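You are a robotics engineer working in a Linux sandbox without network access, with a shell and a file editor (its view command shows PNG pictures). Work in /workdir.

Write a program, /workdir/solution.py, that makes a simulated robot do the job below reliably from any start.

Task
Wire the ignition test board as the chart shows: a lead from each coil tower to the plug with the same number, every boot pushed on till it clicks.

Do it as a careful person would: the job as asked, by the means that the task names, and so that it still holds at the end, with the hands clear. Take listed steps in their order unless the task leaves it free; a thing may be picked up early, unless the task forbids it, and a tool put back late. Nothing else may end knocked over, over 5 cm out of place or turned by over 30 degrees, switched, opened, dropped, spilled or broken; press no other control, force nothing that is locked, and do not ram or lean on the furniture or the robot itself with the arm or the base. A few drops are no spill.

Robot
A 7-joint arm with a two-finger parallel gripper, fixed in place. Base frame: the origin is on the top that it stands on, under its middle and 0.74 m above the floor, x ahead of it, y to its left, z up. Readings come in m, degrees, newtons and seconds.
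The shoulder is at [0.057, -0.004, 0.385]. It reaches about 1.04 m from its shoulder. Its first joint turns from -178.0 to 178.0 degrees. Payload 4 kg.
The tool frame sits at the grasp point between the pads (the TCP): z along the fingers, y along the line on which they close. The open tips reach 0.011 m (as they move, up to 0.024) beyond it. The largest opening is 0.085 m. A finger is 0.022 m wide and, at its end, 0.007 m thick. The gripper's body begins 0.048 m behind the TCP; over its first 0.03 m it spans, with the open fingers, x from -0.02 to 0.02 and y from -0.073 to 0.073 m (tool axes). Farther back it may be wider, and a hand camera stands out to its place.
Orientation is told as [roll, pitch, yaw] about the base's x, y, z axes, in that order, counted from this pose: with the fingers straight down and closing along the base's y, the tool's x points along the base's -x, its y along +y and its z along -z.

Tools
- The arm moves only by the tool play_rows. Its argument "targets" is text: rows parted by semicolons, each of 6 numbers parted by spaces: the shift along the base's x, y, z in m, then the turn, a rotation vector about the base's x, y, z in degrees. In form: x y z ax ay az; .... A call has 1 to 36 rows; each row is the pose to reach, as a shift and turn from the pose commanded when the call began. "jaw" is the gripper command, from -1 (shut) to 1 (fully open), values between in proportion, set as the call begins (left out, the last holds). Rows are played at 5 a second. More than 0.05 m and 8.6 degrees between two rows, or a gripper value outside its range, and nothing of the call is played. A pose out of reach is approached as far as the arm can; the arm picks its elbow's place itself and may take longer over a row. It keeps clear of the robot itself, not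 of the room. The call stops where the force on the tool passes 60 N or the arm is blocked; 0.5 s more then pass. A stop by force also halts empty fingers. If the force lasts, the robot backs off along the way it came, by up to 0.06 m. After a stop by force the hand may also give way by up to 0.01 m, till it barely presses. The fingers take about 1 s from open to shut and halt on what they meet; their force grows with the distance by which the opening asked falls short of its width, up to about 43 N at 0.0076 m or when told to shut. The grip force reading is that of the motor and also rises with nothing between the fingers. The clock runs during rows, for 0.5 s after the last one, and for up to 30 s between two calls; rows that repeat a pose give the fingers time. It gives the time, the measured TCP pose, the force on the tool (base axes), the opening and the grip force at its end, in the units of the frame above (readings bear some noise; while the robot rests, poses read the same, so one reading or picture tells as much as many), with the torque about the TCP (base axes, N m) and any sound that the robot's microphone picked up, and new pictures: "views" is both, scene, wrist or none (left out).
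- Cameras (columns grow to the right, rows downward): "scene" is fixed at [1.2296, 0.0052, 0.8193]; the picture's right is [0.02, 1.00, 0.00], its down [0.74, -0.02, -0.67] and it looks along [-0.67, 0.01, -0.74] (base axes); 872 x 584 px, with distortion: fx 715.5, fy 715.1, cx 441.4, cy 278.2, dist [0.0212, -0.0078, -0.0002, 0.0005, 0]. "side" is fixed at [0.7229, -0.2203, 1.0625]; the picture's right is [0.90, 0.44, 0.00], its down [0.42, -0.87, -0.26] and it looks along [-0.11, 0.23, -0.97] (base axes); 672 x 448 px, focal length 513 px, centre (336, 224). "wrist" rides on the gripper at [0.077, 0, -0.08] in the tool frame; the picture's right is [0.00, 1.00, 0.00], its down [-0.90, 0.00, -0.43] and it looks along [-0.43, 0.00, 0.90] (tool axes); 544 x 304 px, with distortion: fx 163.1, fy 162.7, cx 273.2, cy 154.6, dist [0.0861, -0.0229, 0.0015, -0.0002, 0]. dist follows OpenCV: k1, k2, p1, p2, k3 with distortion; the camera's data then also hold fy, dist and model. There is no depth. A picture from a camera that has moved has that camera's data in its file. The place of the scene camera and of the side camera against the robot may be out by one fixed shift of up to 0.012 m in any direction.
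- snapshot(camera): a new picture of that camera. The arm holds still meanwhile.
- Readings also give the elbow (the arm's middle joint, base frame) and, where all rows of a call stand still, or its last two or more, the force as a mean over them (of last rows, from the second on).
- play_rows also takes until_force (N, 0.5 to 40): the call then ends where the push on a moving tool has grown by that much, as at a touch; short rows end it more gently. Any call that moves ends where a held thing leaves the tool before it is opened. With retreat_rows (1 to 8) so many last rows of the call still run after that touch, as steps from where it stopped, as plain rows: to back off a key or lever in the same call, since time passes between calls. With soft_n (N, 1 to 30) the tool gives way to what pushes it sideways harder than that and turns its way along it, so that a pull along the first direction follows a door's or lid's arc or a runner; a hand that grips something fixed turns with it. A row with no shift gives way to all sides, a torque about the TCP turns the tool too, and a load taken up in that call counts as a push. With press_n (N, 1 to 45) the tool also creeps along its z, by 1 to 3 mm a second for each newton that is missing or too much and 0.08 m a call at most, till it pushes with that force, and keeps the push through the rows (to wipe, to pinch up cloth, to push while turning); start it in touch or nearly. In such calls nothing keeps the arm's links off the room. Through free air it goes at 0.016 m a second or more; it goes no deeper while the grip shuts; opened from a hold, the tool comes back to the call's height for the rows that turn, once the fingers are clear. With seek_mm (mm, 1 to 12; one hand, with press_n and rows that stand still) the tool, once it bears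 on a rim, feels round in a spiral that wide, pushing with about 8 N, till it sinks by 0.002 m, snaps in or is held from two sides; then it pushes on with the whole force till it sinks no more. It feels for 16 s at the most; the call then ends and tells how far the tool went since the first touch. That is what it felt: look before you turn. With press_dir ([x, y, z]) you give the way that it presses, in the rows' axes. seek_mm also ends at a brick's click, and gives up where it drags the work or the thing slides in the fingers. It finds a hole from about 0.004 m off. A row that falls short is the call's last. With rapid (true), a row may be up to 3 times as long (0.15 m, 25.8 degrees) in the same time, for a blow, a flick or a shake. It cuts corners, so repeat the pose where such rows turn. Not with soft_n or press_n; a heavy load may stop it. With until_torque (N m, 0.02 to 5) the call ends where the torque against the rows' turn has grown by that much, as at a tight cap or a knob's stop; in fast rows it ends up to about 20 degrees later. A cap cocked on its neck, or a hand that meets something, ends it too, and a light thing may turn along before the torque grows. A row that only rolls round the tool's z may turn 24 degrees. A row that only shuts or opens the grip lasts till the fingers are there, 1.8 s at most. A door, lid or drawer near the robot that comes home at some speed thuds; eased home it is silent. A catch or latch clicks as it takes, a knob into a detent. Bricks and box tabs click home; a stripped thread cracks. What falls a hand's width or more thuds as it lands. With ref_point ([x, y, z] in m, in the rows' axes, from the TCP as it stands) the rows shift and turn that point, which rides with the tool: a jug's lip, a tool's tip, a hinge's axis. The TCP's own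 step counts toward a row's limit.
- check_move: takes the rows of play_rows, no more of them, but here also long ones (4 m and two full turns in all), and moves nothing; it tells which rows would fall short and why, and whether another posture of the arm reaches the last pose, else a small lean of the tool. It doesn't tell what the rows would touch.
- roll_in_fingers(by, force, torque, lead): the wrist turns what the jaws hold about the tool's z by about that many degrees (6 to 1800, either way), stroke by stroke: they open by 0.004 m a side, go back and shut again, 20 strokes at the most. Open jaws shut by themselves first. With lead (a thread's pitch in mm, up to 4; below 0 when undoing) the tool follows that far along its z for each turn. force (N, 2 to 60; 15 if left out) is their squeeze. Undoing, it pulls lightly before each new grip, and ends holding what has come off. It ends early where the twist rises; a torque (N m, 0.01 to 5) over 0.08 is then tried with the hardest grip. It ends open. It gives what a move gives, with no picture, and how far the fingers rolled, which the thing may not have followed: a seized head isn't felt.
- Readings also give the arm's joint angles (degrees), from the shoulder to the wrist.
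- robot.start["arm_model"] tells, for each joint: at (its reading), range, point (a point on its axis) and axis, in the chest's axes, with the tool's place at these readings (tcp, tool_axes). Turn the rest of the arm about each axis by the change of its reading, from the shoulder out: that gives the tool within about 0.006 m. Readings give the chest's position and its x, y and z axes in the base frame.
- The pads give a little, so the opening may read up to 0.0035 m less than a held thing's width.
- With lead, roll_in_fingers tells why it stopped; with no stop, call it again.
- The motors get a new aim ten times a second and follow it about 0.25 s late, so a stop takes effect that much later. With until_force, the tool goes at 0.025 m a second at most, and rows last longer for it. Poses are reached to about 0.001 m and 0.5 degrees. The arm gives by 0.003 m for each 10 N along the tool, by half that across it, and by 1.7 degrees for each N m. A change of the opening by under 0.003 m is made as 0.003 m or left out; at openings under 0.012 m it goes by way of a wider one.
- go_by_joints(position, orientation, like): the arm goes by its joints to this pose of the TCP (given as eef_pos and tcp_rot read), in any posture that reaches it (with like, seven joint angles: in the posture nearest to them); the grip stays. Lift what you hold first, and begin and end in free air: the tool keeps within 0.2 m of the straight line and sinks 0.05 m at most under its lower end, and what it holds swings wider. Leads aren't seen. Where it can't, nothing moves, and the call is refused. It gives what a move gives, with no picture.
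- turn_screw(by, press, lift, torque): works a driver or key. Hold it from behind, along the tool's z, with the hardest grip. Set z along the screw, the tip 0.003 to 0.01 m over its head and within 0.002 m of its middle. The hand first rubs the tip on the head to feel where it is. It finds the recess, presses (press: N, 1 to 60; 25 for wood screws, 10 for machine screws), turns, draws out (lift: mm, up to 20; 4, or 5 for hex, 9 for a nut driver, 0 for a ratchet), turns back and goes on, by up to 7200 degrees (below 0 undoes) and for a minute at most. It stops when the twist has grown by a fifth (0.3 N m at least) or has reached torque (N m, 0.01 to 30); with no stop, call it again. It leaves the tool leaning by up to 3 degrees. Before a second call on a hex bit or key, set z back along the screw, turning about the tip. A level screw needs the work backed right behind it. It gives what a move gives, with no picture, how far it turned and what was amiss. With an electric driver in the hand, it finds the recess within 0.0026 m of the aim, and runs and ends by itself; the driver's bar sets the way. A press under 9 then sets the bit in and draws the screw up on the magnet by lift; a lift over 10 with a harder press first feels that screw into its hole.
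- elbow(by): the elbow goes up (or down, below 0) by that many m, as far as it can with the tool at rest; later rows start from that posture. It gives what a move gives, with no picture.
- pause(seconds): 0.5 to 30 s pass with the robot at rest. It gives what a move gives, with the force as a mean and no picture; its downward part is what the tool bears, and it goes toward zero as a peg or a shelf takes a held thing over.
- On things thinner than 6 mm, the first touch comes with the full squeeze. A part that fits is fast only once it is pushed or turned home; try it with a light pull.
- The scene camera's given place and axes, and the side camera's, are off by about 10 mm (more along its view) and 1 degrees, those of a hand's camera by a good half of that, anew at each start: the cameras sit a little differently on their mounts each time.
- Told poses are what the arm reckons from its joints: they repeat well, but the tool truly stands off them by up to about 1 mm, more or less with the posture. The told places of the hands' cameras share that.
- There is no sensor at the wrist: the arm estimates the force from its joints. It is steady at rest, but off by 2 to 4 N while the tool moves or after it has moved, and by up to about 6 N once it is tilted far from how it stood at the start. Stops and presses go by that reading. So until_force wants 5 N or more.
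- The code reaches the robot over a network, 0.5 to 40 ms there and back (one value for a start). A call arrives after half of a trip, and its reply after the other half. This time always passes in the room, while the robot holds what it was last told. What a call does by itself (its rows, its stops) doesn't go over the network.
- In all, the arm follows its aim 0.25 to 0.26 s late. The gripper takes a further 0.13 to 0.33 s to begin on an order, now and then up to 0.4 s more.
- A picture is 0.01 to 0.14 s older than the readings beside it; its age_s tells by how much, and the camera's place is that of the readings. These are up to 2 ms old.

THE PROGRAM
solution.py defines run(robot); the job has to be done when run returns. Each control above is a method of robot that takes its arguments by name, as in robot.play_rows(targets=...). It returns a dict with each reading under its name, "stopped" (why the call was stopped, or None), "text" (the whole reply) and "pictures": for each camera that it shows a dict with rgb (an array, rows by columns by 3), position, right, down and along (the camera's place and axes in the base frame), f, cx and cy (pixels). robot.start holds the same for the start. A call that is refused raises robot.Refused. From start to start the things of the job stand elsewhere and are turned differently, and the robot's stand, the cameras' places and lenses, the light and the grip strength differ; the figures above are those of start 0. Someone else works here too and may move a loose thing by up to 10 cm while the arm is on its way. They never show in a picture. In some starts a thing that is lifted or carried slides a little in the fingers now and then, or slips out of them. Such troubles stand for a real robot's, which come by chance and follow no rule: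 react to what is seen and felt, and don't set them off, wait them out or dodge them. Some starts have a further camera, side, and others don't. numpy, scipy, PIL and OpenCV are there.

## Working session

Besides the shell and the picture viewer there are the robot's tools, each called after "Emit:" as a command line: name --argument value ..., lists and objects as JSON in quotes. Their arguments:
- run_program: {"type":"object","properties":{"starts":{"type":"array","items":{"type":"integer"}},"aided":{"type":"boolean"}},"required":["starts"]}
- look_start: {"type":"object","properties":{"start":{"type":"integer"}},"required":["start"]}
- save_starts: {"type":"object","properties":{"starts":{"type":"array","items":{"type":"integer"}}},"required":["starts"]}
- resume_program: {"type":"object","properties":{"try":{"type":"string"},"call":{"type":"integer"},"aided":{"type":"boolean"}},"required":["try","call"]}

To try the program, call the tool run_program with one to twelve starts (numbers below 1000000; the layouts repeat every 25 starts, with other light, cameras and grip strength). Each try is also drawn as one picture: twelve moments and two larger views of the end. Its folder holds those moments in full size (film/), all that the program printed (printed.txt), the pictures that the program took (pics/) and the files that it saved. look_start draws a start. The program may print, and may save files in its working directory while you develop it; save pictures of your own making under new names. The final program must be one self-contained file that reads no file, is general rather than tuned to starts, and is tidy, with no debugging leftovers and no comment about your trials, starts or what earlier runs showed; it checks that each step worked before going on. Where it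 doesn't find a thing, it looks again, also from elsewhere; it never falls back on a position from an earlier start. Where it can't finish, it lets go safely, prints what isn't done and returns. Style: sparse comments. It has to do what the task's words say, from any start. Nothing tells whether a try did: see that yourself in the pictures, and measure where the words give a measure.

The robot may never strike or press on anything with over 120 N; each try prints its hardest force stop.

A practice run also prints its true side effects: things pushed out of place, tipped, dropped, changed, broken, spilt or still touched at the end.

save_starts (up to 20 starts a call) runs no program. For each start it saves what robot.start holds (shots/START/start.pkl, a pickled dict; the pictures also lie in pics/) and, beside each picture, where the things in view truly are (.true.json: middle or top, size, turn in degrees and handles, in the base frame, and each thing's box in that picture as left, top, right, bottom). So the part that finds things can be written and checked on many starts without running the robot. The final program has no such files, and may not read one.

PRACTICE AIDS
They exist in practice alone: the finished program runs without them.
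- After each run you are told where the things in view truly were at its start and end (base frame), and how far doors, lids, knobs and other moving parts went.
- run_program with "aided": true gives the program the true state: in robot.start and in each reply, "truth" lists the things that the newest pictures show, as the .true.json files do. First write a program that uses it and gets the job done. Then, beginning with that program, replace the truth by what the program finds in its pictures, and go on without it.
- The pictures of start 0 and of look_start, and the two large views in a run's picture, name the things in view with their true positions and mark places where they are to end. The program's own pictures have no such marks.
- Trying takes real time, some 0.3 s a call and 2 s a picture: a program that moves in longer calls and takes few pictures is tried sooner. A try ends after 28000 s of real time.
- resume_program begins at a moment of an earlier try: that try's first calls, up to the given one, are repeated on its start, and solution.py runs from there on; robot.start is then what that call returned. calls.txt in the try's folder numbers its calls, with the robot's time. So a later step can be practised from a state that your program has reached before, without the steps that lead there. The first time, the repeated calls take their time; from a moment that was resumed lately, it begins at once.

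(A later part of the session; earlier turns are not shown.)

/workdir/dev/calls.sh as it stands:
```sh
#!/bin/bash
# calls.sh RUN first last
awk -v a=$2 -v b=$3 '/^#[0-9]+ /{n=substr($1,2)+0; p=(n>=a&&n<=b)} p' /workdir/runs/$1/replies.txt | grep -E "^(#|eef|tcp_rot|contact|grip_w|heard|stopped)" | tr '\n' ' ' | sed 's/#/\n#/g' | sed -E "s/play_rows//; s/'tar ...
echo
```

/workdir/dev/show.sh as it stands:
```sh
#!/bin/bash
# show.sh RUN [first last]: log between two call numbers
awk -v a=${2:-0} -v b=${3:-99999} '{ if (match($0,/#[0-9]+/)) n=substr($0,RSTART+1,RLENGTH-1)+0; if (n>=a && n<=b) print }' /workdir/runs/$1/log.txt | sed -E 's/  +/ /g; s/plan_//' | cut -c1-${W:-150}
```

Emit:
run_program --starts '[51,58,60,62,77,81,82,83,85,87,91,94]'

```text
start 51: the program ran to its end; ended at 1380 s after 642 calls; force stops 0; side effects: none; picture: runs/032_start51/film.png
truly, at the start (base frame, m): ignition lead middle [0.808, -0.329, 0.005]; long plug boot middle [0.742, -0.464, 0.009], turned 143.0 degrees; short coil boot middle [0.707, -0.421, 0.011], turned 144.0 degrees; ignition lead middle [0.781, -0.294, 0.01]; long plug boot middle [0.635, -0.341, 0.01], turned 99.0 degrees; short coil boot middle [0.644, -0.265, 0.011], turned 89.0 degrees; ignition lead middle [0.336, 0.088, 0.007]; long plug boot middle [0.235, -0.027, 0.009], turned 129.0 degrees; short coil boot middle [0.22, 0.024, 0.012], turned 133.0 degrees; ignition lead middle [0.284, 0.143, 0.007]; long plug boot middle [0.156, 0.06, 0.009], turned 112.0 degrees; short coil boot middle [0.15, 0.121, 0.011], turned 112.0 degrees
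truly, at the end (base frame, m): ignition lead middle [0.405, -0.066, 0.214]; long plug boot middle [0.429, 0.012, 0.084], turned 55.0 degrees; short coil boot middle [0.419, -0.105, 0.084], turned -15.0 degrees; ignition lead middle [0.463, -0.117, 0.218]; long plug boot middle [0.479, -0.038, 0.084], turned -70.0 degrees; short coil boot middle [0.421, -0.188, 0.084], turned -5.0 degrees; ignition lead middle [0.516, -0.131, 0.21]; long plug boot middle [0.528, -0.087, 0.084], turned -43.0 degrees; short coil boot middle [0.461, -0.147, 0.084], turned -8.0 degrees; ignition lead middle [0.459, -0.132, 0.198]; long plug boot middle [0.577, -0.137, 0.084], turned 53.0 degrees; short coil boot middle [0.378, -0.145, 0.084], turned -95.0 degrees
All four leads are on and have clicked.

start 58: the program ran to its end; ended at 2304 s after 1098 calls; force stops 0; side effects: none; picture: runs/032_start58/film.png
truly, at the start (base frame, m): ignition lead middle [0.739, -0.354, 0.005]; long plug boot middle [0.661, -0.483, 0.009], turned 137.0 degrees; short coil boot middle [0.626, -0.432, 0.011], turned 137.0 degrees; ignition lead middle [0.679, -0.229, 0.005]; long plug boot middle [0.618, -0.367, 0.009], turned 145.0 degrees; short coil boot middle [0.577, -0.322, 0.011], turned 145.0 degrees; ignition lead middle [0.321, 0.107, 0.005]; long plug boot middle [0.219, -0.004, 0.009], turned 126.0 degrees; short coil boot middle [0.195, 0.052, 0.011], turned 126.0 degrees; ignition lead middle [0.272, 0.216, 0.005]; long plug boot middle [0.175, 0.1, 0.009], turned 129.0 degrees; short coil boot middle [0.148, 0.156, 0.011], turned 129.0 degrees
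truly, at the end (base frame, m): ignition lead middle [0.459, -0.068, 0.141]; long plug boot middle [0.478, -0.038, 0.084], turned 138.0 degrees; short coil boot middle [0.421, -0.187, 0.084], turned 32.0 degrees; ignition lead middle [0.402, 0.013, 0.121]; long plug boot middle [0.43, 0.012, 0.084], turned 70.0 degrees; short coil boot middle [0.419, -0.104, 0.084], turned -38.0 degrees; ignition lead middle [0.485, -0.144, 0.207]; long plug boot middle [0.578, -0.136, 0.084], turned -65.0 degrees; short coil boot middle [0.379, -0.145, 0.084], turned -85.0 degrees; ignition lead middle [0.479, -0.123, 0.221]; long plug boot middle [0.528, -0.087, 0.084], turned -63.0 degrees; short coil boot middle [0.461, -0.147, 0.084], turned -38.0 degrees; wiring chart middle [0.315, -0.356, 0.133], turned 151.0 degrees
All four leads are on and have clicked.

start 60: the program ran to its end; ended at 1707 s after 796 calls; force stops 0; side effects: none; picture: runs/032_start60/film.png
truly, at the start (base frame, m): ignition lead middle [0.719, -0.448, 0.005]; long plug boot middle [0.692, -0.595, 0.009], turned 161.0 degrees; short coil boot middle [0.64, -0.563, 0.011], turned 161.0 degrees; ignition lead middle [0.757, -0.239, 0.005]; long plug boot middle [0.693, -0.371, 0.009], turned 150.0 degrees; short coil boot middle [0.648, -0.329, 0.011], turned 150.0 degrees; ignition lead middle [0.455, 0.086, 0.005]; long plug boot middle [0.344, -0.016, 0.009], turned 121.0 degrees; short coil boot middle [0.325, 0.042, 0.011], turned 121.0 degrees; ignition lead middle [0.394, 0.252, 0.004]; long plug boot middle [0.303, 0.131, 0.009], turned 132.0 degrees; short coil boot middle [0.273, 0.185, 0.011], turned 132.0 degrees; wiring chart middle [0.404, -0.423, 0.133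], turned 137.0 degrees
truly, at the end (base frame, m): ignition lead middle [0.527, -0.19, 0.217]; long plug boot middle [0.549, -0.108, 0.084], turned -18.0 degrees; short coil boot middle [0.491, -0.258, 0.085], turned 19.0 degrees; ignition lead middle [0.466, -0.118, 0.217]; long plug boot middle [0.5, -0.059, 0.084], turned -22.0 degrees; short coil boot middle [0.489, -0.175, 0.084], turned -23.0 degrees; ignition lead middle [0.537, -0.186, 0.213]; long plug boot middle [0.599, -0.158, 0.084], turned 3.0 degrees; short coil boot middle [0.532, -0.218, 0.084], turned -26.0 degrees; ignition lead middle [0.541, -0.208, 0.213]; long plug boot middle [0.648, -0.207, 0.084], turned -91.0 degrees; short coil boot middle [0.449, -0.216, 0.084], turned -64.0 degrees; wiring chart middle [0.404, -0.423, 0.133], turned 137.0 degrees
All four leads are on and have clicked.

start 62: the program ran to its end; ended at 1251 s after 586 calls; force stops 0; side effects: none; picture: runs/032_start62/film.png
truly, at the start (base frame, m): ignition lead middle [0.779, -0.401, 0.01]; long plug boot middle [0.78, -0.538, 0.013], turned 13.0 degrees; short coil boot middle [0.752, -0.534, 0.011], turned -19.0 degrees; ignition lead middle [0.749, -0.375, 0.009]; long plug boot middle [0.616, -0.443, 0.01], turned 105.0 degrees; short coil boot middle [0.611, -0.385, 0.012], turned 107.0 degrees; ignition lead middle [0.392, 0.047, 0.005]; long plug boot middle [0.339, -0.095, 0.009], turned 148.0 degrees; short coil boot middle [0.295, -0.052, 0.011], turned 148.0 degrees; ignition lead middle [0.297, 0.189, 0.005]; long plug boot middle [0.239, 0.05, 0.009], turned 146.0 degrees; short coil boot middle [0.197, 0.095, 0.011], turned 146.0 degrees
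truly, at the end (base frame, m): ignition lead middle [0.525, -0.185, 0.22]; long plug boot middle [0.55, -0.109, 0.084], turned -56.0 degrees; short coil boot middle [0.491, -0.258, 0.084], turned -9.0 degrees; ignition lead middle [0.468, -0.143, 0.21]; long plug boot middle [0.5, -0.059, 0.084], turned 53.0 degrees; short coil boot middle [0.489, -0.175, 0.084], turned -16.0 degrees; ignition lead middle [0.531, -0.179, 0.193]; long plug boot middle [0.648, -0.207, 0.084], turned 13.0 degrees; short coil boot middle [0.449, -0.215, 0.084], turned -75.0 degrees; ignition lead middle [0.559, -0.174, 0.222]; long plug boot middle [0.599, -0.158, 0.084], turned 162.0 degrees; short coil boot middle [0.532, -0.218, 0.084], turned -180.0 degrees; wiring chart middle [0.236, -0.297, 0.133], turned 124.0 degrees
All four leads are on and have clicked.

start 77: the program ran to its end; ended at 1508 s after 703 calls; force stops 0; side effects: none; picture: runs/032_start77/film.png
truly, at the start (base frame, m): ignition lead middle [0.884, -0.269, 0.005]; long plug boot middle [0.795, -0.39, 0.009], turned 132.0 degrees; short coil boot middle [0.765, -0.337, 0.011], turned 132.0 degrees; ignition lead middle [0.746, -0.153, 0.005]; long plug boot middle [0.707, -0.296, 0.009], turned 157.0 degrees; short coil boot middle [0.657, -0.26, 0.011], turned 157.0 degrees; ignition lead middle [0.421, 0.092, 0.005]; long plug boot middle [0.327, -0.026, 0.009], turned 130.0 degrees; short coil boot middle [0.299, 0.028, 0.011], turned 130.0 degrees; ignition lead middle [0.23, 0.069, 0.005]; long plug boot middle [0.21, -0.08, 0.009], turned 161.0 degrees; short coil boot middle [0.158, -0.048, 0.011], turned 161.0 degrees; wiring chart middle [0.379, -0.448, 0.133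], turned 141.0 degrees
truly, at the end (base frame, m): ignition lead middle [0.44, -0.094, 0.219]; long plug boot middle [0.465, -0.023, 0.084], turned -18.0 degrees; short coil boot middle [0.454, -0.14, 0.084], turned -28.0 degrees; ignition lead middle [0.48, -0.15, 0.219]; long plug boot middle [0.514, -0.073, 0.084], turned -76.0 degrees; short coil boot middle [0.456, -0.223, 0.084], turned -16.0 degrees; ignition lead middle [0.498, -0.161, 0.21]; long plug boot middle [0.613, -0.172, 0.084], turned -66.0 degrees; short coil boot middle [0.414, -0.18, 0.084], turned -88.0 degrees; ignition lead middle [0.528, -0.152, 0.218]; long plug boot middle [0.563, -0.123, 0.085], turned 138.0 degrees; short coil boot middle [0.496, -0.182, 0.084], turned 32.0 degrees
All four leads are on and have clicked.

start 81: the program ran to its end; ended at 1279 s after 576 calls; force stops 0; side effects: none; picture: runs/032_start81/film.png
truly, at the start (base frame, m): ignition lead middle [0.699, -0.418, 0.005]; long plug boot middle [0.614, -0.543, 0.009], turned 134.0 degrees; short coil boot middle [0.582, -0.491, 0.011], turned 134.0 degrees; ignition lead middle [0.8, -0.265, 0.005]; long plug boot middle [0.707, -0.384, 0.01], turned 130.0 degrees; short coil boot middle [0.679, -0.33, 0.011], turned 131.0 degrees; ignition lead middle [0.466, 0.092, 0.005]; long plug boot middle [0.391, -0.039, 0.009], turned 139.0 degrees; short coil boot middle [0.355, 0.011, 0.011], turned 139.0 degrees; ignition lead middle [0.282, 0.118, 0.005]; long plug boot middle [0.195, -0.005, 0.009], turned 133.0 degrees; short coil boot middle [0.164, 0.048, 0.011], turned 133.0 degrees
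truly, at the end (base frame, m): ignition lead middle [0.527, -0.195, 0.211]; long plug boot middle [0.549, -0.108, 0.084], turned 48.0 degrees; short coil boot middle [0.491, -0.258, 0.084], turned 18.0 degrees; ignition lead middle [0.462, -0.141, 0.209]; long plug boot middle [0.499, -0.059, 0.084], turned 32.0 degrees; short coil boot middle [0.489, -0.175, 0.084], turned -24.0 degrees; ignition lead middle [0.539, -0.208, 0.201]; long plug boot middle [0.648, -0.207, 0.084], turned 21.0 degrees; short coil boot middle [0.449, -0.216, 0.084], turned -61.0 degrees; ignition lead middle [0.534, -0.193, 0.212]; long plug boot middle [0.599, -0.158, 0.084], turned 6.0 degrees; short coil boot middle [0.532, -0.218, 0.084], turned -35.0 degrees; wiring chart middle [0.329, -0.314, 0.133], turned 132.0 degrees
All four leads are on and have clicked.

start 82: the program ran to its end; ended at 1331 s after 621 calls; force stops 0; side effects: none; picture: runs/032_start82/film.png
truly, at the start (base frame, m): ignition lead middle [0.742, -0.45, 0.005]; long plug boot middle [0.679, -0.588, 0.009], turned 144.0 degrees; short coil boot middle [0.639, -0.541, 0.011], turned 144.0 degrees; ignition lead middle [0.7, -0.319, 0.005]; long plug boot middle [0.612, -0.442, 0.009], turned 133.0 degrees; short coil boot middle [0.581, -0.388, 0.011], turned 133.0 degrees; ignition lead middle [0.393, 0.03, 0.005]; long plug boot middle [0.323, -0.107, 0.009], turned 142.0 degrees; short coil boot middle [0.288, -0.055, 0.011], turned 142.0 degrees; ignition lead middle [0.39, 0.174, 0.005]; long plug boot middle [0.275, 0.081, 0.009], turned 116.0 degrees; short coil boot middle [0.262, 0.124, 0.011], turned 123.0 degrees; wiring chart middle [0.258, -0.342, 0.133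], turned 128.0 degrees
truly, at the end (base frame, m): ignition lead middle [0.53, -0.192, 0.214]; long plug boot middle [0.549, -0.109, 0.084], turned 17.0 degrees; short coil boot middle [0.491, -0.258, 0.085], turned 19.0 degrees; ignition lead middle [0.479, -0.131, 0.216]; long plug boot middle [0.5, -0.059, 0.084], turned 41.0 degrees; short coil boot middle [0.489, -0.176, 0.084], turned -24.0 degrees; ignition lead middle [0.541, -0.215, 0.213]; long plug boot middle [0.648, -0.207, 0.084], turned -66.0 degrees; short coil boot middle [0.449, -0.216, 0.084], turned -73.0 degrees; ignition lead middle [0.537, -0.191, 0.214]; long plug boot middle [0.598, -0.157, 0.084], turned -9.0 degrees; short coil boot middle [0.532, -0.218, 0.084], turned -26.0 degrees
All four leads are on and have clicked.

start 83: the program ran to its end; ended at 1371 s after 630 calls; force stops 0; side effects: none; picture: runs/032_start83/film.png
truly, at the start (base frame, m): ignition lead middle [0.739, -0.354, 0.005]; long plug boot middle [0.661, -0.483, 0.009], turned 137.0 degrees; short coil boot middle [0.626, -0.432, 0.011], turned 137.0 degrees; ignition lead middle [0.679, -0.229, 0.005]; long plug boot middle [0.618, -0.367, 0.009], turned 145.0 degrees; short coil boot middle [0.577, -0.322, 0.011], turned 145.0 degrees; ignition lead middle [0.321, 0.107, 0.005]; long plug boot middle [0.219, -0.004, 0.009], turned 126.0 degrees; short coil boot middle [0.195, 0.052, 0.011], turned 126.0 degrees; ignition lead middle [0.272, 0.216, 0.005]; long plug boot middle [0.175, 0.1, 0.009], turned 128.0 degrees; short coil boot middle [0.148, 0.156, 0.011], turned 129.0 degrees
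truly, at the end (base frame, m): ignition lead middle [0.441, -0.125, 0.218]; long plug boot middle [0.479, -0.038, 0.084], turned -69.0 degrees; short coil boot middle [0.421, -0.187, 0.084], turned 8.0 degrees; ignition lead middle [0.413, -0.056, 0.217]; long plug boot middle [0.429, 0.012, 0.084], turned 34.0 degrees; short coil boot middle [0.419, -0.105, 0.084], turned -3.0 degrees; ignition lead middle [0.479, -0.15, 0.214]; long plug boot middle [0.577, -0.137, 0.084], turned -80.0 degrees; short coil boot middle [0.378, -0.145, 0.084], turned -97.0 degrees; ignition lead middle [0.477, -0.13, 0.215]; long plug boot middle [0.528, -0.087, 0.084], turned -7.0 degrees; short coil boot middle [0.461, -0.147, 0.084], turned 3.0 degrees; wiring chart middle [0.315, -0.356, 0.133], turned 151.0 degrees
All four leads are on and have clicked.

start 85: the program ran to its end; ended at 1440 s after 656 calls; force stops 0; side effects: none; picture: runs/032_start85/film.png
truly, at the start (base frame, m): ignition lead middle [0.718, -0.448, 0.005]; long plug boot middle [0.692, -0.595, 0.009], turned 161.0 degrees; short coil boot middle [0.639, -0.563, 0.011], turned 161.0 degrees; ignition lead middle [0.756, -0.239, 0.005]; long plug boot middle [0.693, -0.371, 0.009], turned 150.0 degrees; short coil boot middle [0.648, -0.329, 0.011], turned 150.0 degrees; ignition lead middle [0.455, 0.086, 0.005]; long plug boot middle [0.344, -0.016, 0.009], turned 121.0 degrees; short coil boot middle [0.325, 0.042, 0.011], turned 121.0 degrees; ignition lead middle [0.394, 0.252, 0.004]; long plug boot middle [0.303, 0.131, 0.009], turned 132.0 degrees; short coil boot middle [0.274, 0.185, 0.011], turned 132.0 degrees
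truly, at the end (base frame, m): ignition lead middle [0.517, -0.184, 0.211]; long plug boot middle [0.55, -0.109, 0.084], turned 16.0 degrees; short coil boot middle [0.491, -0.258, 0.084], turned 19.0 degrees; ignition lead middle [0.462, -0.121, 0.215]; long plug boot middle [0.5, -0.059, 0.084], turned -4.0 degrees; short coil boot middle [0.489, -0.175, 0.084], turned -24.0 degrees; ignition lead middle [0.533, -0.197, 0.201]; long plug boot middle [0.648, -0.207, 0.084], turned 3.0 degrees; short coil boot middle [0.449, -0.216, 0.084], turned -62.0 degrees; ignition lead middle [0.567, -0.188, 0.222]; long plug boot middle [0.599, -0.158, 0.084], turned 108.0 degrees; short coil boot middle [0.532, -0.218, 0.084], turned 175.0 degrees; wiring chart middle [0.404, -0.423, 0.133], turned 137.0 degrees
All four leads are on and have clicked.

start 87: the program ran to its end; ended at 1345 s after 601 calls; force stops 0; side effects: none; picture: runs/032_start87/film.png
truly, at the start (base frame, m): ignition lead middle [0.779, -0.401, 0.01]; long plug boot middle [0.78, -0.538, 0.013], turned 13.0 degrees; short coil boot middle [0.752, -0.534, 0.011], turned -19.0 degrees; ignition lead middle [0.749, -0.375, 0.009]; long plug boot middle [0.616, -0.443, 0.01], turned 105.0 degrees; short coil boot middle [0.611, -0.385, 0.012], turned 107.0 degrees; ignition lead middle [0.392, 0.047, 0.005]; long plug boot middle [0.339, -0.095, 0.009], turned 148.0 degrees; short coil boot middle [0.295, -0.052, 0.011], turned 148.0 degrees; ignition lead middle [0.297, 0.189, 0.005]; long plug boot middle [0.239, 0.05, 0.009], turned 146.0 degrees; short coil boot middle [0.197, 0.095, 0.011], turned 146.0 degrees
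truly, at the end (base frame, m): ignition lead middle [0.494, -0.114, 0.224]; long plug boot middle [0.5, -0.059, 0.084], turned -102.0 degrees; short coil boot middle [0.49, -0.175, 0.085], turned -47.0 degrees; ignition lead middle [0.508, -0.199, 0.213]; long plug boot middle [0.55, -0.109, 0.084], turned 17.0 degrees; short coil boot middle [0.491, -0.258, 0.084], turned 2.0 degrees; ignition lead middle [0.547, -0.24, 0.198]; long plug boot middle [0.648, -0.207, 0.084], turned 4.0 degrees; short coil boot middle [0.449, -0.217, 0.084], turned -61.0 degrees; ignition lead middle [0.555, -0.194, 0.218]; long plug boot middle [0.599, -0.158, 0.084], turned -6.0 degrees; short coil boot middle [0.532, -0.218, 0.084], turned -23.0 degrees
All four leads are on and have clicked.

start 91: the program ran to its end; ended at 1629 s after 750 calls; force stops 0; side effects: none; picture: runs/032_start91/film.png
truly, at the start (base frame, m): ignition lead middle [0.822, -0.432, 0.005]; long plug boot middle [0.752, -0.565, 0.009], turned 141.0 degrees; short coil boot middle [0.714, -0.517, 0.011], turned 141.0 degrees; ignition lead middle [0.7, -0.304, 0.005]; long plug boot middle [0.644, -0.431, 0.009], turned 159.0 degrees; short coil boot middle [0.592, -0.397, 0.011], turned 159.0 degrees; ignition lead middle [0.512, 0.086, 0.005]; long plug boot middle [0.389, -0.003, 0.009], turned 114.0 degrees; short coil boot middle [0.377, 0.058, 0.011], turned 114.0 degrees; ignition lead middle [0.227, 0.12, 0.005]; long plug boot middle [0.221, -0.031, 0.009], turned 166.0 degrees; short coil boot middle [0.166, -0.003, 0.011], turned 166.0 degrees; wiring chart middle [0.36, -0.459, 0.133], turned 145.0 degrees
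truly, at the end (base frame, m): ignition lead middle [0.538, -0.192, 0.214]; long plug boot middle [0.55, -0.108, 0.084], turned 7.0 degrees; short coil boot middle [0.492, -0.258, 0.085], turned 30.0 degrees; ignition lead middle [0.448, -0.133, 0.203]; long plug boot middle [0.5, -0.059, 0.084], turned 19.0 degrees; short coil boot middle [0.489, -0.175, 0.084], turned -42.0 degrees; ignition lead middle [0.541, -0.196, 0.215]; long plug boot middle [0.648, -0.207, 0.084], turned 113.0 degrees; short coil boot middle [0.449, -0.216, 0.084], turned 155.0 degrees; ignition lead middle [0.591, -0.203, 0.21]; long plug boot middle [0.599, -0.158, 0.084], turned 17.0 degrees; short coil boot middle [0.532, -0.218, 0.084], turned 3.0 degrees; wiring chart middle [0.36, -0.459, 0.133], turned 145.0 degrees
All four leads are on and have clicked.

start 94: the program ran to its end; ended at 1491 s after 721 calls; force stops 0; side effects: none; picture: runs/032_start94/film.png
truly, at the start (base frame, m): ignition lead middle [0.384, -0.329, 0.004]; long plug boot middle [0.28, -0.219, 0.009], turned 32.0 degrees; short coil boot middle [0.338, -0.199, 0.011], turned 32.0 degrees; ignition lead middle [0.395, -0.07, 0.005]; long plug boot middle [0.259, -0.02, 0.009], turned 67.0 degrees; short coil boot middle [0.295, 0.03, 0.011], turned 67.0 degrees; ignition lead middle [0.714, 0.212, 0.005]; long plug boot middle [0.602, 0.32, 0.009], turned 13.0 degrees; short coil boot middle [0.664, 0.32, 0.011], turned 12.0 degrees; ignition lead middle [0.873, 0.322, 0.005]; long plug boot middle [0.734, 0.379, 0.009], turned 56.0 degrees; short coil boot middle [0.778, 0.421, 0.011], turned 56.0 degrees
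truly, at the end (base frame, m): ignition lead middle [0.528, 0.117, 0.205]; long plug boot middle [0.599, 0.087, 0.084], turned -73.0 degrees; short coil boot middle [0.449, 0.145, 0.084], turned -13.0 degrees; ignition lead middle [0.591, 0.123, 0.211]; long plug boot middle [0.648, 0.137, 0.084], turned 19.0 degrees; short coil boot middle [0.532, 0.147, 0.084], turned 12.0 degrees; ignition lead middle [0.526, 0.11, 0.203]; long plug boot middle [0.549, 0.038, 0.084], turned 5.0 degrees; short coil boot middle [0.489, 0.105, 0.084], turned 41.0 degrees; ignition lead middle [0.486, 0.089, 0.207]; long plug boot middle [0.5, -0.011, 0.084], turned -52.0 degrees; short coil boot middle [0.491, 0.187, 0.085], turned -44.0 degrees; wiring chart middle [0.305, 0.255, 0.133], turned 43.0 degrees
All four leads are on and have clicked.
```

```bash
cd /workdir && W=150 dev/show.sh 032_start58 | head -170
```

```text
numbers (3, 1, 2, 4) 1.49
numbers (1, 2, 3, 4) 1.33
chart [-5 14 0] 0.58
 L1 #35 t43 n6: b[24 4 1]10P b[35 0 1]10P g[30 2 1]8P g[41 -2 1]7P
START 1 #35 t43 sb0 mv0
 L2 #45 t60 n4: b[35 0 1]11P b[24 4 1]11P g[30 2 1]8P g[41 -2 1]7P
 fitting g[30 2 1] 2.3 at [30 1 3] (1.7) h-128 dip45 s-23 spot[27 -8 0] fl0.0
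 L3 #84 t180 n6: b[35 0 1]11P g[41 -2 1]7P
FINISH black 1 #84 t180 sb0 mv0
 L4 #100 t208 n6: g[-23 1 1]8 b[35 0 1]11P g[41 -2 1]7P b[21 -7 4]7S
 fitting b[21 -7 4] 0.4 at [21 -7 5] (0.2) h-44 dip25 mid[9 -17 18]
 L5 #133 t270 n6: g[-24 1 1]8 b[35 0 1]11P g[41 -2 1]7P
START 2 #133 t270 sb0 mv0
 L6 #141 t283 n4: b[35 0 1]11P g[40 -2 1]8P g[-24 1 1]8
 fitting g[40 -2 1] 4.3 at [40 -3 3] (3.4) h-68 dip35 s24 spot[18 12 0] fl0.0
 L7 #185 t410 n6: b[15 8 3]10S g[-24 1 1]8
FINISH black 2 #185 t410 sb0 mv0
 L8 #195 t429 n4: b[15 8 3]11S g[-24 1 1]8
 fitting b[15 8 3] 1.1 at [15 7 5] (0.7) h-32 dip45 mid[12 -8 18]
 L9 #235 t505 n6: g[-24 1 1]8
START 4 #235 t505 sb0 mv0
 L10 #250 t537 n6: b[-41 7 1]11P b[-30 1 1]10P g[-35 5 1]8P g[-23 1 1]8P
 way cost 6.0 [-14 -22 9]->[-25 -8 11] #260 t559
 way cost 14.3 [-14 -22 9]->[-21 -5 14] #260 t559
 L11 #262 t563 n5: b[-30 1 1]8P b[-41 7 1]11P g[-35 5 1]8P g[-23 1 1]8P
 fetch g[-23 1 1] 6.9 at [-22 -22 3] mid[-1 -17 55] to[48 -16 4] way-17
 L12 #302 t645 n6: b[26 -4 1]11P g[33 1 1]9P b[-41 7 1]11P g[-35 5 1]8P
START 4 #302 t645 sb0 mv1
 L13 #313 t664 n5: b[26 -4 1]10P g[33 1 1]8P b[-41 7 1]11P g[-35 5 1]8P
 fetch g[33 1 1] 3.3 at [47 -17 3] mid[34 -11 36] to[51 -13 4] way-15
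 L14 #343 t730 n6: b[27 -11 1]11 g[29 -5 1]8 b[-41 7 1]11P g[-35 5 1]8P
START 4 #343 t730 sb0 mv2
 L15 #351 t743 n4: b[27 -11 1]11 g[29 -5 1]8 b[-41 7 1]11P g[-35 5 1]8P
 fitting g[29 -5 1] 2.7 at [29 -6 3] (2.1) h-68 dip35 s24 spot[16 15 0] fl0.0
 L16 #394 t864 n6: b[-41 7 1]11P b[27 -11 1]11 g[-35 5 1]8P b[15 10 3]9S
FINISH black 4 #394 t864 sb0 mv0
 L17 #403 t883 n4: b[15 10 3]9S b[-41 7 1]11P g[-35 5 1]8P
 fitting b[15 10 3] 1.5 at [14 10 3] (0.5) h-104 dip45 mid[-1 0 37]
 L18 #445 t972 n6: b[-41 7 1]11P g[-35 5 1]8P
START 3 #445 t972 sb0 mv0
 L19 #463 t1008 n6: b[-41 7 1]11P g[-35 5 1]8P
 L20 #487 t1043 n5: b[-41 7 1]12P g[-35 6 1]8P
 fetch g[-35 6 1] 5.6 at [-36 -18 3] mid[-9 -2 63] to[45 -16 4] way-19
 L21 #535 t1146 n6: b[21 -9 1]9P g[22 -20 1]8P
START 3 #535 t1146 sb0 mv1
 L22 #545 t1167 n4: b[21 -9 1]9P g[22 -20 1]8P
 fitting g[22 -20 1] 3.2 at [23 -20 3] (2.3) h159 dip45 s43 spot[17 12 0] fl0.0
 L23 #617 t1313 n6: 
FINISH black 3 #617 t1313 sb0 mv0
 L24 #638 t1355 n6: b[17 10 3]10S
 fitting b[17 10 3] 5.8 at [16 10 5] (3.4) h-68 dip52 mid[20 -1 32]
 way cost 5.9 [1 10 20]->[14 13 10] #639 t1369
 ! #649 play [15 -6 31] [ 1 -36 -30] 0.012
 ! #650 play [16 -6 31] [ 2 -32 -26] 0.012
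 run FAILED #650 t1394 [16 10 12]->[4 -13 15] w0.012
 put_back #650 t1394 w0.012 at [16 -6 31]
 ! #651 play [16 -6 31] [ 2 -30 -25] 0.012
 ! #653 play uf10 row 14: F changed by as much as was asked; the c [16 -7 9] [-2 3 5] 0.0125
 way cost 6.4 [15 -10 14]->[29 -18 13] #656 t1413
 way cost 6.1 [15 -10 14]->[31 -9 18] #656 t1413
 way cost 6.3 [15 -10 14]->[23 -17 21] #656 t1413
 way cost 6.5 [15 -10 14]->[34 -15 11] #656 t1413
 L25 #676 t1466 n6: b[19 -14 4]7
 looks off grey[-3 3 8] 0.35 #698 t1497
 looks off grey[-3 3 8] 0.31 #713 t1527
 L26 #713 t1527 n6: 
START 3 #713 t1527 sb1 mv0
 L27 #732 t1565 n6: 
START 3 #732 t1565 sb2 mv0
 L28 #746 t1591 n6: b[17 -13 3]10
 L29 #760 t1618 n6: b[17 -13 2]8
 L30 #775 t1650 n6: b[17 -13 2]8
 L31 #788 t1671 n5: b[17 -13 3]7
 fetch b[17 -13 3] 6.8 at [10 -8 23] mid[28 -7 36] to[21 8 4] way107
 ! #798 play [10 -8 29] [ 1 -10 -15] 0.0055
 ! #799 play pop [30 -8 36] [1 1 0] 0.0055
 run FAILED #800 t1707 [10 -8 30]->[21 8 4] w0.0055
 put_back #800 t1707 w0.0055 at [10 -8 30]
 L32 #823 t1757 n6: b[19 -9 3]10
 L33 #843 t1786 n6: b[19 -9 3]8
START 3 #843 t1786 sb3 mv0
 L34 #854 t1803 n5: b[19 -9 3]8
 fetch b[19 -9 3] 5.6 at [14 -19 17] mid[29 -12 35] to[48 -13 4] way-14
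REFUSED 880 go_by_joints it found no way there; nothing moved
REFUSED 883 go_by_joints it found no way there; nothing moved
REFUSED 890 go_by_joints it found no way there; nothing moved
 L35 #909 t1904 n6: b[46 -9 1]11 g[40 -24 2]8
START 3 #909 t1904 sb3 mv1
 L36 #919 t1923 n4: g[40 -24 2]7P b[46 -9 1]11P
 fitting g[40 -24 2] 7.9 at [41 -23 3] (3.1) h147 dip52 s65 spot[15 16 0] fl0.0
 L37 #968 t2074 n6: 
FINISH black 3 #968 t2074 sb0 mv0
 L38 #983 t2096 n6: b[14 16 1]10S
 fitting b[14 16 1] 9.1 at [12 15 3] (6.2) h-68 dip35 mid[15 8 37]
 way cost 9.1 [19 13 16]->[9 13 8] #984 t2105
 ! #1002 play uf7 row 17: F changed by as much as was asked; the c [6 -19 15] [-1 -4 3] 0.0295
 GET FREE #1002 t2146 True [6 -19 15]
 ! #1005 play uf7 row 2: F changed by as much as was asked; the co [5 -14 16] [2 0 1] 0.03
 freed #1005 t2152 [5 -14 16]
 looks off grey[-3 3 8] 0.37 #1023 t2188
 L39 #1037 t2206 n6: 
 looks off grey[3 3 8] 0.42 #1060 t2243
 looks off grey[-3 -3 8] 0.34 #1076 t2272
 looks off grey[-3 3 8] 0.40 #1086 t2286
 L40 #1098 t2304 n6: 
END #1098 t2304 real 2245 cpu 299 joints 131 b1 b2 b3 b4 g1 g2 g3 g4
```

View /workdir/runs/032_start58/film.png

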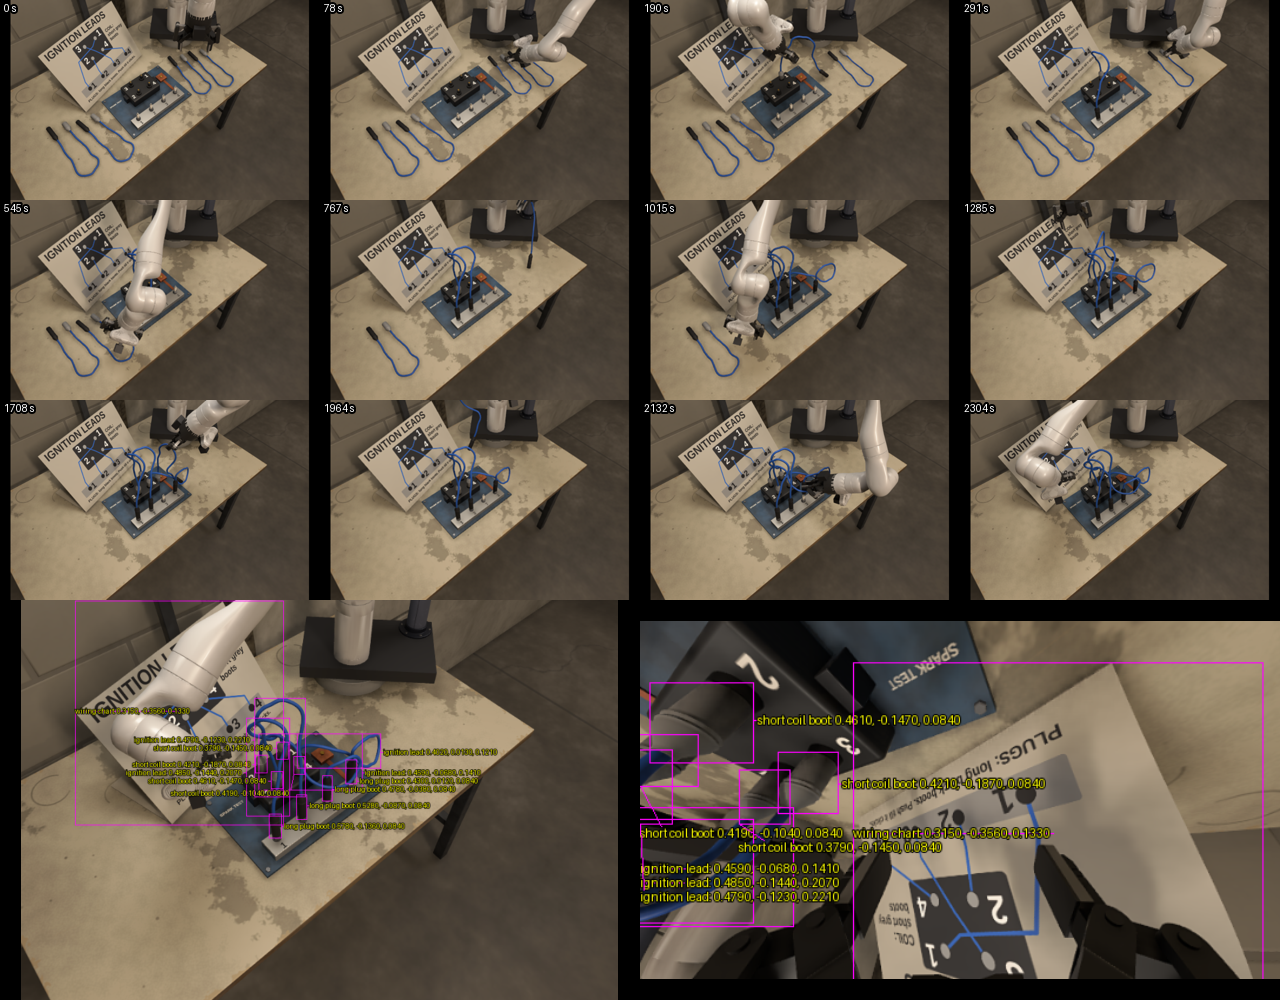

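```bash
cd /workdir && ls runs/032_start58/spy* | tr '\n' ' '; cat dev/spy.py; dev/calls.sh 032_start58 640 654
```

```text
runs/032_start58/spy0064.pkl runs/032_start58/spy0112.pkl runs/032_start58/spy0154.pkl runs/032_start58/spy0211.pkl runs/032_start58/spy0283.pkl runs/032_start58/spy0324.pkl runs/032_start58/spy0368.pkl runs/032_start58/spy0416.pkl runs/032_start58/spy0515.pkl runs/032_start58/spy0576.pkl runs/032_start58/spy0651.pkl runs/032_start58/spy0801.pkl runs/032_start58/spy0891.pkl runs/032_start58/spy0942.pkl runs/032_start58/spy0996.pkl runs/032_start58/spy1003.pkl exec(open('/workdir/dev/data6.py').read())
# spy.py RUN N [N...]: scene crop round the hand + wrist picture
ims=[]
for n in sys.argv[2:]:
    r=pickle.load(open(f'/workdir/runs/{sys.argv[1]}/spy{int(n):04d}.pkl','rb'))
    v=View(r['pics']['scene']); u=v.project(r['p'])[0].astype(int); x=np.clip(u[0]-136,0,872-272); y=np.clip(u[1]-90,0,584-152)
    ims+=[cv2.resize(v.rgb[y:y+152,x:x+272],None,fx=2,fy=2,interpolation=cv2.INTER_CUBIC),r['pics']['wrist']['rgb']]
mont(ims,2,1.0,'/workdir/view/a.png')

#640  {11} [0.1874,-0.0821,0.4647] [31.3,-10.3,12.2] F[-1.4,-0.5,0.3] w0.0341 
#641  {10} [0.2318,-0.1356,0.1026] [28.8,-7.7,7.6] F[-1.8,-1.0,-0.1] w0.0341 
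#642 snapshot {'camera': 'wrist'} 
#643  {3} [0.2344,-0.1168,0.0678] [28.7,-7.7,7.6] F[-0.1,-2.3,1.4] w0.0341 
#644  {5,uf12} [0.2361,-0.1059,0.0502] [28.7,-7.7,7.6] F[-1.4,-1.2,2.1] w0.0341 
#645  {6,'jaw': -1.0} [0.236,-0.106,0.0502] [28.7,-8.2,7.6] F[-1.5,0.1,-0.6] w0.0125 
#646  {5} [0.2358,-0.1066,0.1208] [28.7,-7.8,7.6] F[-0.7,-0.6,0.0] w0.0125 
#647  {14} [0.2108,-0.0214,0.3199] [26.8,-18.9,51.8] F[-0.2,-0.4,-1.6] w0.0125 
#648  {14} [0.284,0.0008,0.3198] [17.1,-30.4,124.7] F[-1.0,-1.8,-2.2] w0.0125 
#649  {14} [0.3608,0.0061,0.3084] [8.3,-37.2,-163.1] F[1.1,-35.5,-29.8] w0.012 
#650  {1} [0.3539,0.0089,0.3092] [7.9,-36.9,-168.5] F[2.3,-31.6,-26.5] w0.012 
#651  {1,'views': 'both'} [0.3539,0.0099,0.3099] [7.5,-36.8,-168.1] F[2.1,-29.6,-24.7] w0.012 
#652  {36,uf10} [0.3545,0.0164,0.1434] [5.6,-34.0,-164.4] F[0.8,1.6,2.3] w0.0125 
#653  {29,uf10} [0.3556,0.0142,0.0899] [6.5,-33.4,-164.8] F[-2.0,3.4,5.3] w0.0125 stopped in row 14: the force on the tool changed
#654  {1} [0.3555,0.0142,0.0903] [6.2,-33.9,-164.6] F[-1.8,3.1,6.7] w0.0125 
```

```bash
cd /workdir && python3 dev/spy.py 032_start58 416 576 651 996
```

```text
(no output)
```

View /workdir/view/a.png

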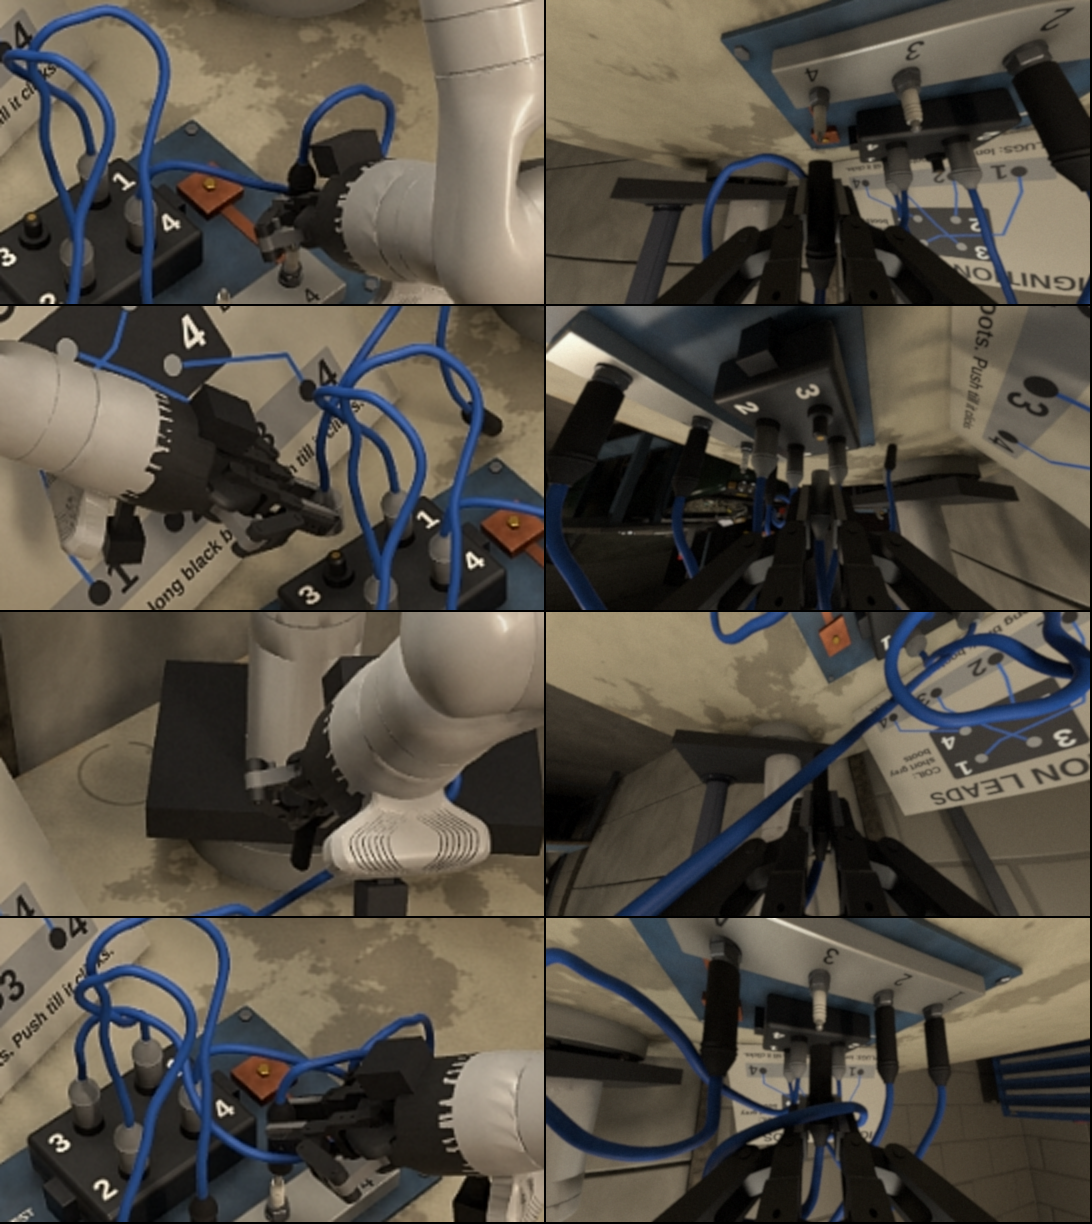

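```bash
cd /workdir && for r in runs/029_* runs/030_* runs/031_* runs/032_*; do awk -v r=$(basename $r) '/fitting|fetch|drag|shift/{last=$1" "$2} /^FINISH|^START/{st=$1} /! #/ && !/seek/ && !/uf25/ {print r, st, last, $0}' $r/log.txt; done | cut -c1-190 | sed 's/F changed by as much as was asked; the c[a-z]*/Fchg/; s/  */ /g' | head -90
```

```text
029_start100 START plan_fitting g[-21 ! #348 play thud [-21 2 28] [-1 -2 0] 0.0852
029_start1011 START plan_fitting g[-22 ! #363 play [-36 3 17] [15 44 -4] 0.0688
029_start1011 FINISH plan_fitting g[-22 ! #389 play thud [-27 -24 11] [ 3 -2 2] 0.0853
029_start1011 FINISH plan_fitting b[-18 ! #585 play uf7.0 row 14: Fchg [-17 -15 9] [2 3 5] 0.0288
029_start1112 START plan_fetch g[-20 ! #284 play thud [2 11 47] [ 0 -2 -1] 0.006
029_start1213 FINISH plan_shift g[-3 ! #213 play uf8.0 row 5: Fchg [-23 3 29] [ 0 4 -5] 0.0064
029_start1213 START plan_fetch g[41 ! #350 play thud [-42 -16 4] [0 1 0] 0.006
029_start201 START plan_fitting g[30 ! #489 play uf7.0 row 2: Fchg [3 6 18] [ 4 4 -1] 0.0329
029_start201 START plan_fitting g[30 ! #491 play uf7.840000000000001 row 2: Fchg [2 6 18] [4 3 0] 0.0329
029_start201 START plan_fitting g[30 ! #493 play uf8.780800000000001 row 2: Fchg [2 5 18] [2 4 0] 0.0329
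029_start201 START plan_fitting g[30 ! #495 play uf9.834496000000001 row 2: Fchg [2 5 18] [ 3 5 -2] 0.0329
029_start201 START plan_fitting g[30 ! #497 play uf11.014635520000002 row 2: Fchg [2 5 18] [ 2 5 -2] 0.0329
029_start201 START plan_fitting g[30 ! #499 play uf12.336391782400003 row 2: Fchg [2 5 19] [ 3 5 -5] 0.0329
029_start201 START plan_fitting g[30 ! #501 play uf13.816758796288005 row 2: Fchg [2 5 19] [ 3 5 -5] 0.0329
029_start201 START plan_fitting g[30 ! #503 play uf15.474769851842566 row 2: Fchg [3 6 19] [ 3 5 -2] 0.0329
029_start201 START plan_fitting g[30 ! #505 play uf17.331742234063675 row 2: Fchg [2 6 19] [ 3 4 -2] 0.0329
029_start201 START plan_fitting g[30 ! #507 play uf19.411551302151317 row 2: Fchg [2 5 19] [ 3 5 -5] 0.0325
029_start201 START plan_fitting g[30 ! #509 play uf21.740937458409476 row 2: Fchg [2 5 19] [ 5 6 -7] 0.0325
029_start201 START plan_fitting g[30 ! #511 play uf24.349849953418616 row 2: Fchg [2 5 19] [ 3 6 -6] 0.0325
029_start201 START plan_fitting g[30 ! #513 play uf27.27183194782885 row 2: Fchg [2 5 19] [ 2 5 -4] 0.0329
029_start201 START plan_fitting g[30 ! #515 play uf30.544451781568316 row 2: Fchg [3 4 21] [ 4 6 -8] 0.0325
029_start201 START plan_fitting g[30 ! #517 play uf34.20978599535652 row 2: Fchg [2 4 21] [ 3 6 -9] 0.0325
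029_start201 START plan_fitting g[30 ! #519 play uf38.31496031479931 pop [4 4 35] [-1 2 1] 0.0329
029_start201 FINISH plan_shift b[-10 ! #665 play uf8.0 row 5: Fchg [-7 2 33] [ 5 2 -6] 0.0059
029_start201 FINISH plan_shift b[-10 ! #816 play uf8.0 row 6: Fchg [-17 1 33] [ 2 4 -4] 0.0059
029_start201 FINISH plan_shift b[-10 ! #929 play uf8.0 row 5: Fchg [-8 2 34] [ 4 1 -3] 0.0059
029_start809 START plan_fitting g[-22 ! #550 play uf7.0 row 8: Fchg [-5 8 33] [ 2 1 -3] 0.0326
029_start910 START plan_fitting g[40 ! #220 play uf7.0 8: joint 6 at its end (1 is at the shoulder); [-7 0 12] [1 4 1] 0.0325
029_start910 START plan_fitting g[40 ! #221 play uf12 5: joint 6 at its end (1 is at the shoulder); [-7 0 13] [ 2 4 -2] 0.0328
029_start910 START plan_fitting g[40 ! #222 play uf12 5: joint 6 at its end (1 is at the shoulder); [-7 0 15] [ 3 4 -1] 0.0325
029_start910 START plan_fitting g[40 ! #223 play uf12 4: joint 6 at its end (1 is at the shoulder); [-7 0 16] [2 3 1] 0.0328
029_start910 START plan_fitting g[40 ! #224 play uf12 5: joint 6 at its end (1 is at the shoulder); [-8 1 18] [ 2 2 -1] 0.0325
029_start910 START plan_fitting g[40 ! #225 play uf12 4: joint 6 at its end (1 is at the shoulder); [-8 1 19] [ 2 3 -1] 0.0328
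029_start910 START plan_fitting g[40 ! #226 play uf12 4: joint 6 at its end (1 is at the shoulder); [-8 1 21] [2 2 0] 0.0325
029_start910 START plan_fitting g[40 ! #227 play uf12 4: joint 6 at its end (1 is at the shoulder); [-8 1 22] [ 2 2 -1] 0.0325
029_start910 START plan_fitting g[40 ! #228 play uf12 3: joint 6 at its end (1 is at the shoulder); [-8 2 23] [2 3 1] 0.0325
029_start910 START plan_fitting g[40 ! #229 play uf12 3: joint 6 at its end (1 is at the shoulder); [-8 2 24] [2 2 0] 0.0328
029_start910 START plan_fitting g[40 ! #230 play uf12 3: joint 6 at its end (1 is at the shoulder); [-8 2 25] [ 1 2 -1] 0.0325
029_start910 START plan_fitting g[40 ! #231 play uf12 3: joint 6 at its end (1 is at the shoulder); [-8 2 26] [2 2 0] 0.0325
029_start910 START plan_fitting g[40 ! #232 play uf12 3: joint 6 at its end (1 is at the shoulder); [-8 2 26] [2 3 0] 0.0328
029_start910 START plan_fitting g[40 ! #233 play uf12 3: joint 6 at its end (1 is at the shoulder); [-9 2 27] [2 2 0] 0.0325
029_start910 START plan_fitting g[40 ! #234 play uf12 3: joint 6 at its end (1 is at the shoulder); [-9 3 28] [ 2 3 -1] 0.0328
030_start27 START plan_fetch g[-33 ! #630 play thud [42 -13 4] [1 1 2] 0.006
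030_start40 FINISH plan_fitting b[-22 ! #212 play row 5: the held thing left the tool; the command [-21 1 12] [3 2 1] 0.0
030_start41 START plan_fitting g[14 ! #390 play [-4 4 10] [ 0 -11 4] 0.0223
030_start42 FINISH plan_fitting b[-18 ! #123 play row 5: the held thing left the tool; the command [-12 -5 17] [ 0 -2 3] 0.0
031_start32 FINISH plan_fitting b[20 ! #378 play row 8: the held thing left the tool; the command [11 -13 15] [-1 -2 2] 0.0
031_start33 START plan_fetch g[-35 ! #538 play thud [45 -16 4] [1 0 0] 0.0061
031_start57 START plan_fetch g[10 ! #527 play [21 -18 3] [-12 -16 2] 0.0062
031_start57 START plan_fitting g[28 ! #729 play uf7 11: joint 6 at its end (1 is at the shoulder) [-7 7 12] [0 1 0] 0.0331
032_start58 FINISH plan_fitting b[17 ! #649 play [15 -6 31] [ 1 -36 -30] 0.012
032_start58 FINISH plan_fitting b[17 ! #650 play [16 -6 31] [ 2 -32 -26] 0.012
032_start58 FINISH plan_fitting b[17 ! #651 play [16 -6 31] [ 2 -30 -25] 0.012
032_start58 FINISH plan_fitting b[17 ! #653 play uf10 row 14: Fchg [16 -7 9] [-2 3 5] 0.0125
032_start58 START plan_fetch b[17 ! #798 play [10 -8 29] [ 1 -10 -15] 0.0055
032_start58 START plan_fetch b[17 ! #799 play pop [30 -8 36] [1 1 0] 0.0055
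032_start58 FINISH plan_fitting b[14 ! #1002 play uf7 row 17: Fchg [6 -19 15] [-1 -4 3] 0.0295
032_start58 FINISH plan_fitting b[14 ! #1005 play uf7 row 2: Fchg [5 -14 16] [2 0 1] 0.03
032_start60 START plan_fitting g[22 ! #722 play uf7 row 8: Fchg [13 13 27] [-1 0 -2] 0.0328
032_start62 START plan_fitting g[26 ! #78 play uf7 row 8: Fchg [22 -12 32] [0 1 0] 0.0328
032_start62 START plan_fitting g[26 ! #83 play uf7 thud [24 -11 32] [ 0 1 -5] 0.0328
032_start77 START plan_fetch g[-20 ! #555 play thud [48 -13 4] [0 2 0] 0.0055
032_start82 START plan_fitting g[20 ! #528 play uf7 row 9: Fchg [11 15 30] [4 0 0] 0.0331
032_start82 START plan_fitting g[20 ! #532 play uf7 row 7: Fchg [-5 9 24] [ 1 2 -1] 0.0331
032_start82 START plan_fitting g[20 ! #537 play uf10 thud [14 3 37] [ 1 0 -1] 0.0851
032_start91 START plan_fitting g[24 ! #645 play uf7 row 4: Fchg [0 6 28] [ 1 1 -1] 0.0325
032_start91 START plan_fitting g[24 ! #649 play uf7 row 11: Fchg [5 8 26] [ 2 1 -2] 0.0325
032_start94 START plan_fitting g[-41 ! #650 play uf7 11: joint 6 at its end (1 is at the shoulder) [9 5 13] [-3 -1 1] 0.0331
```

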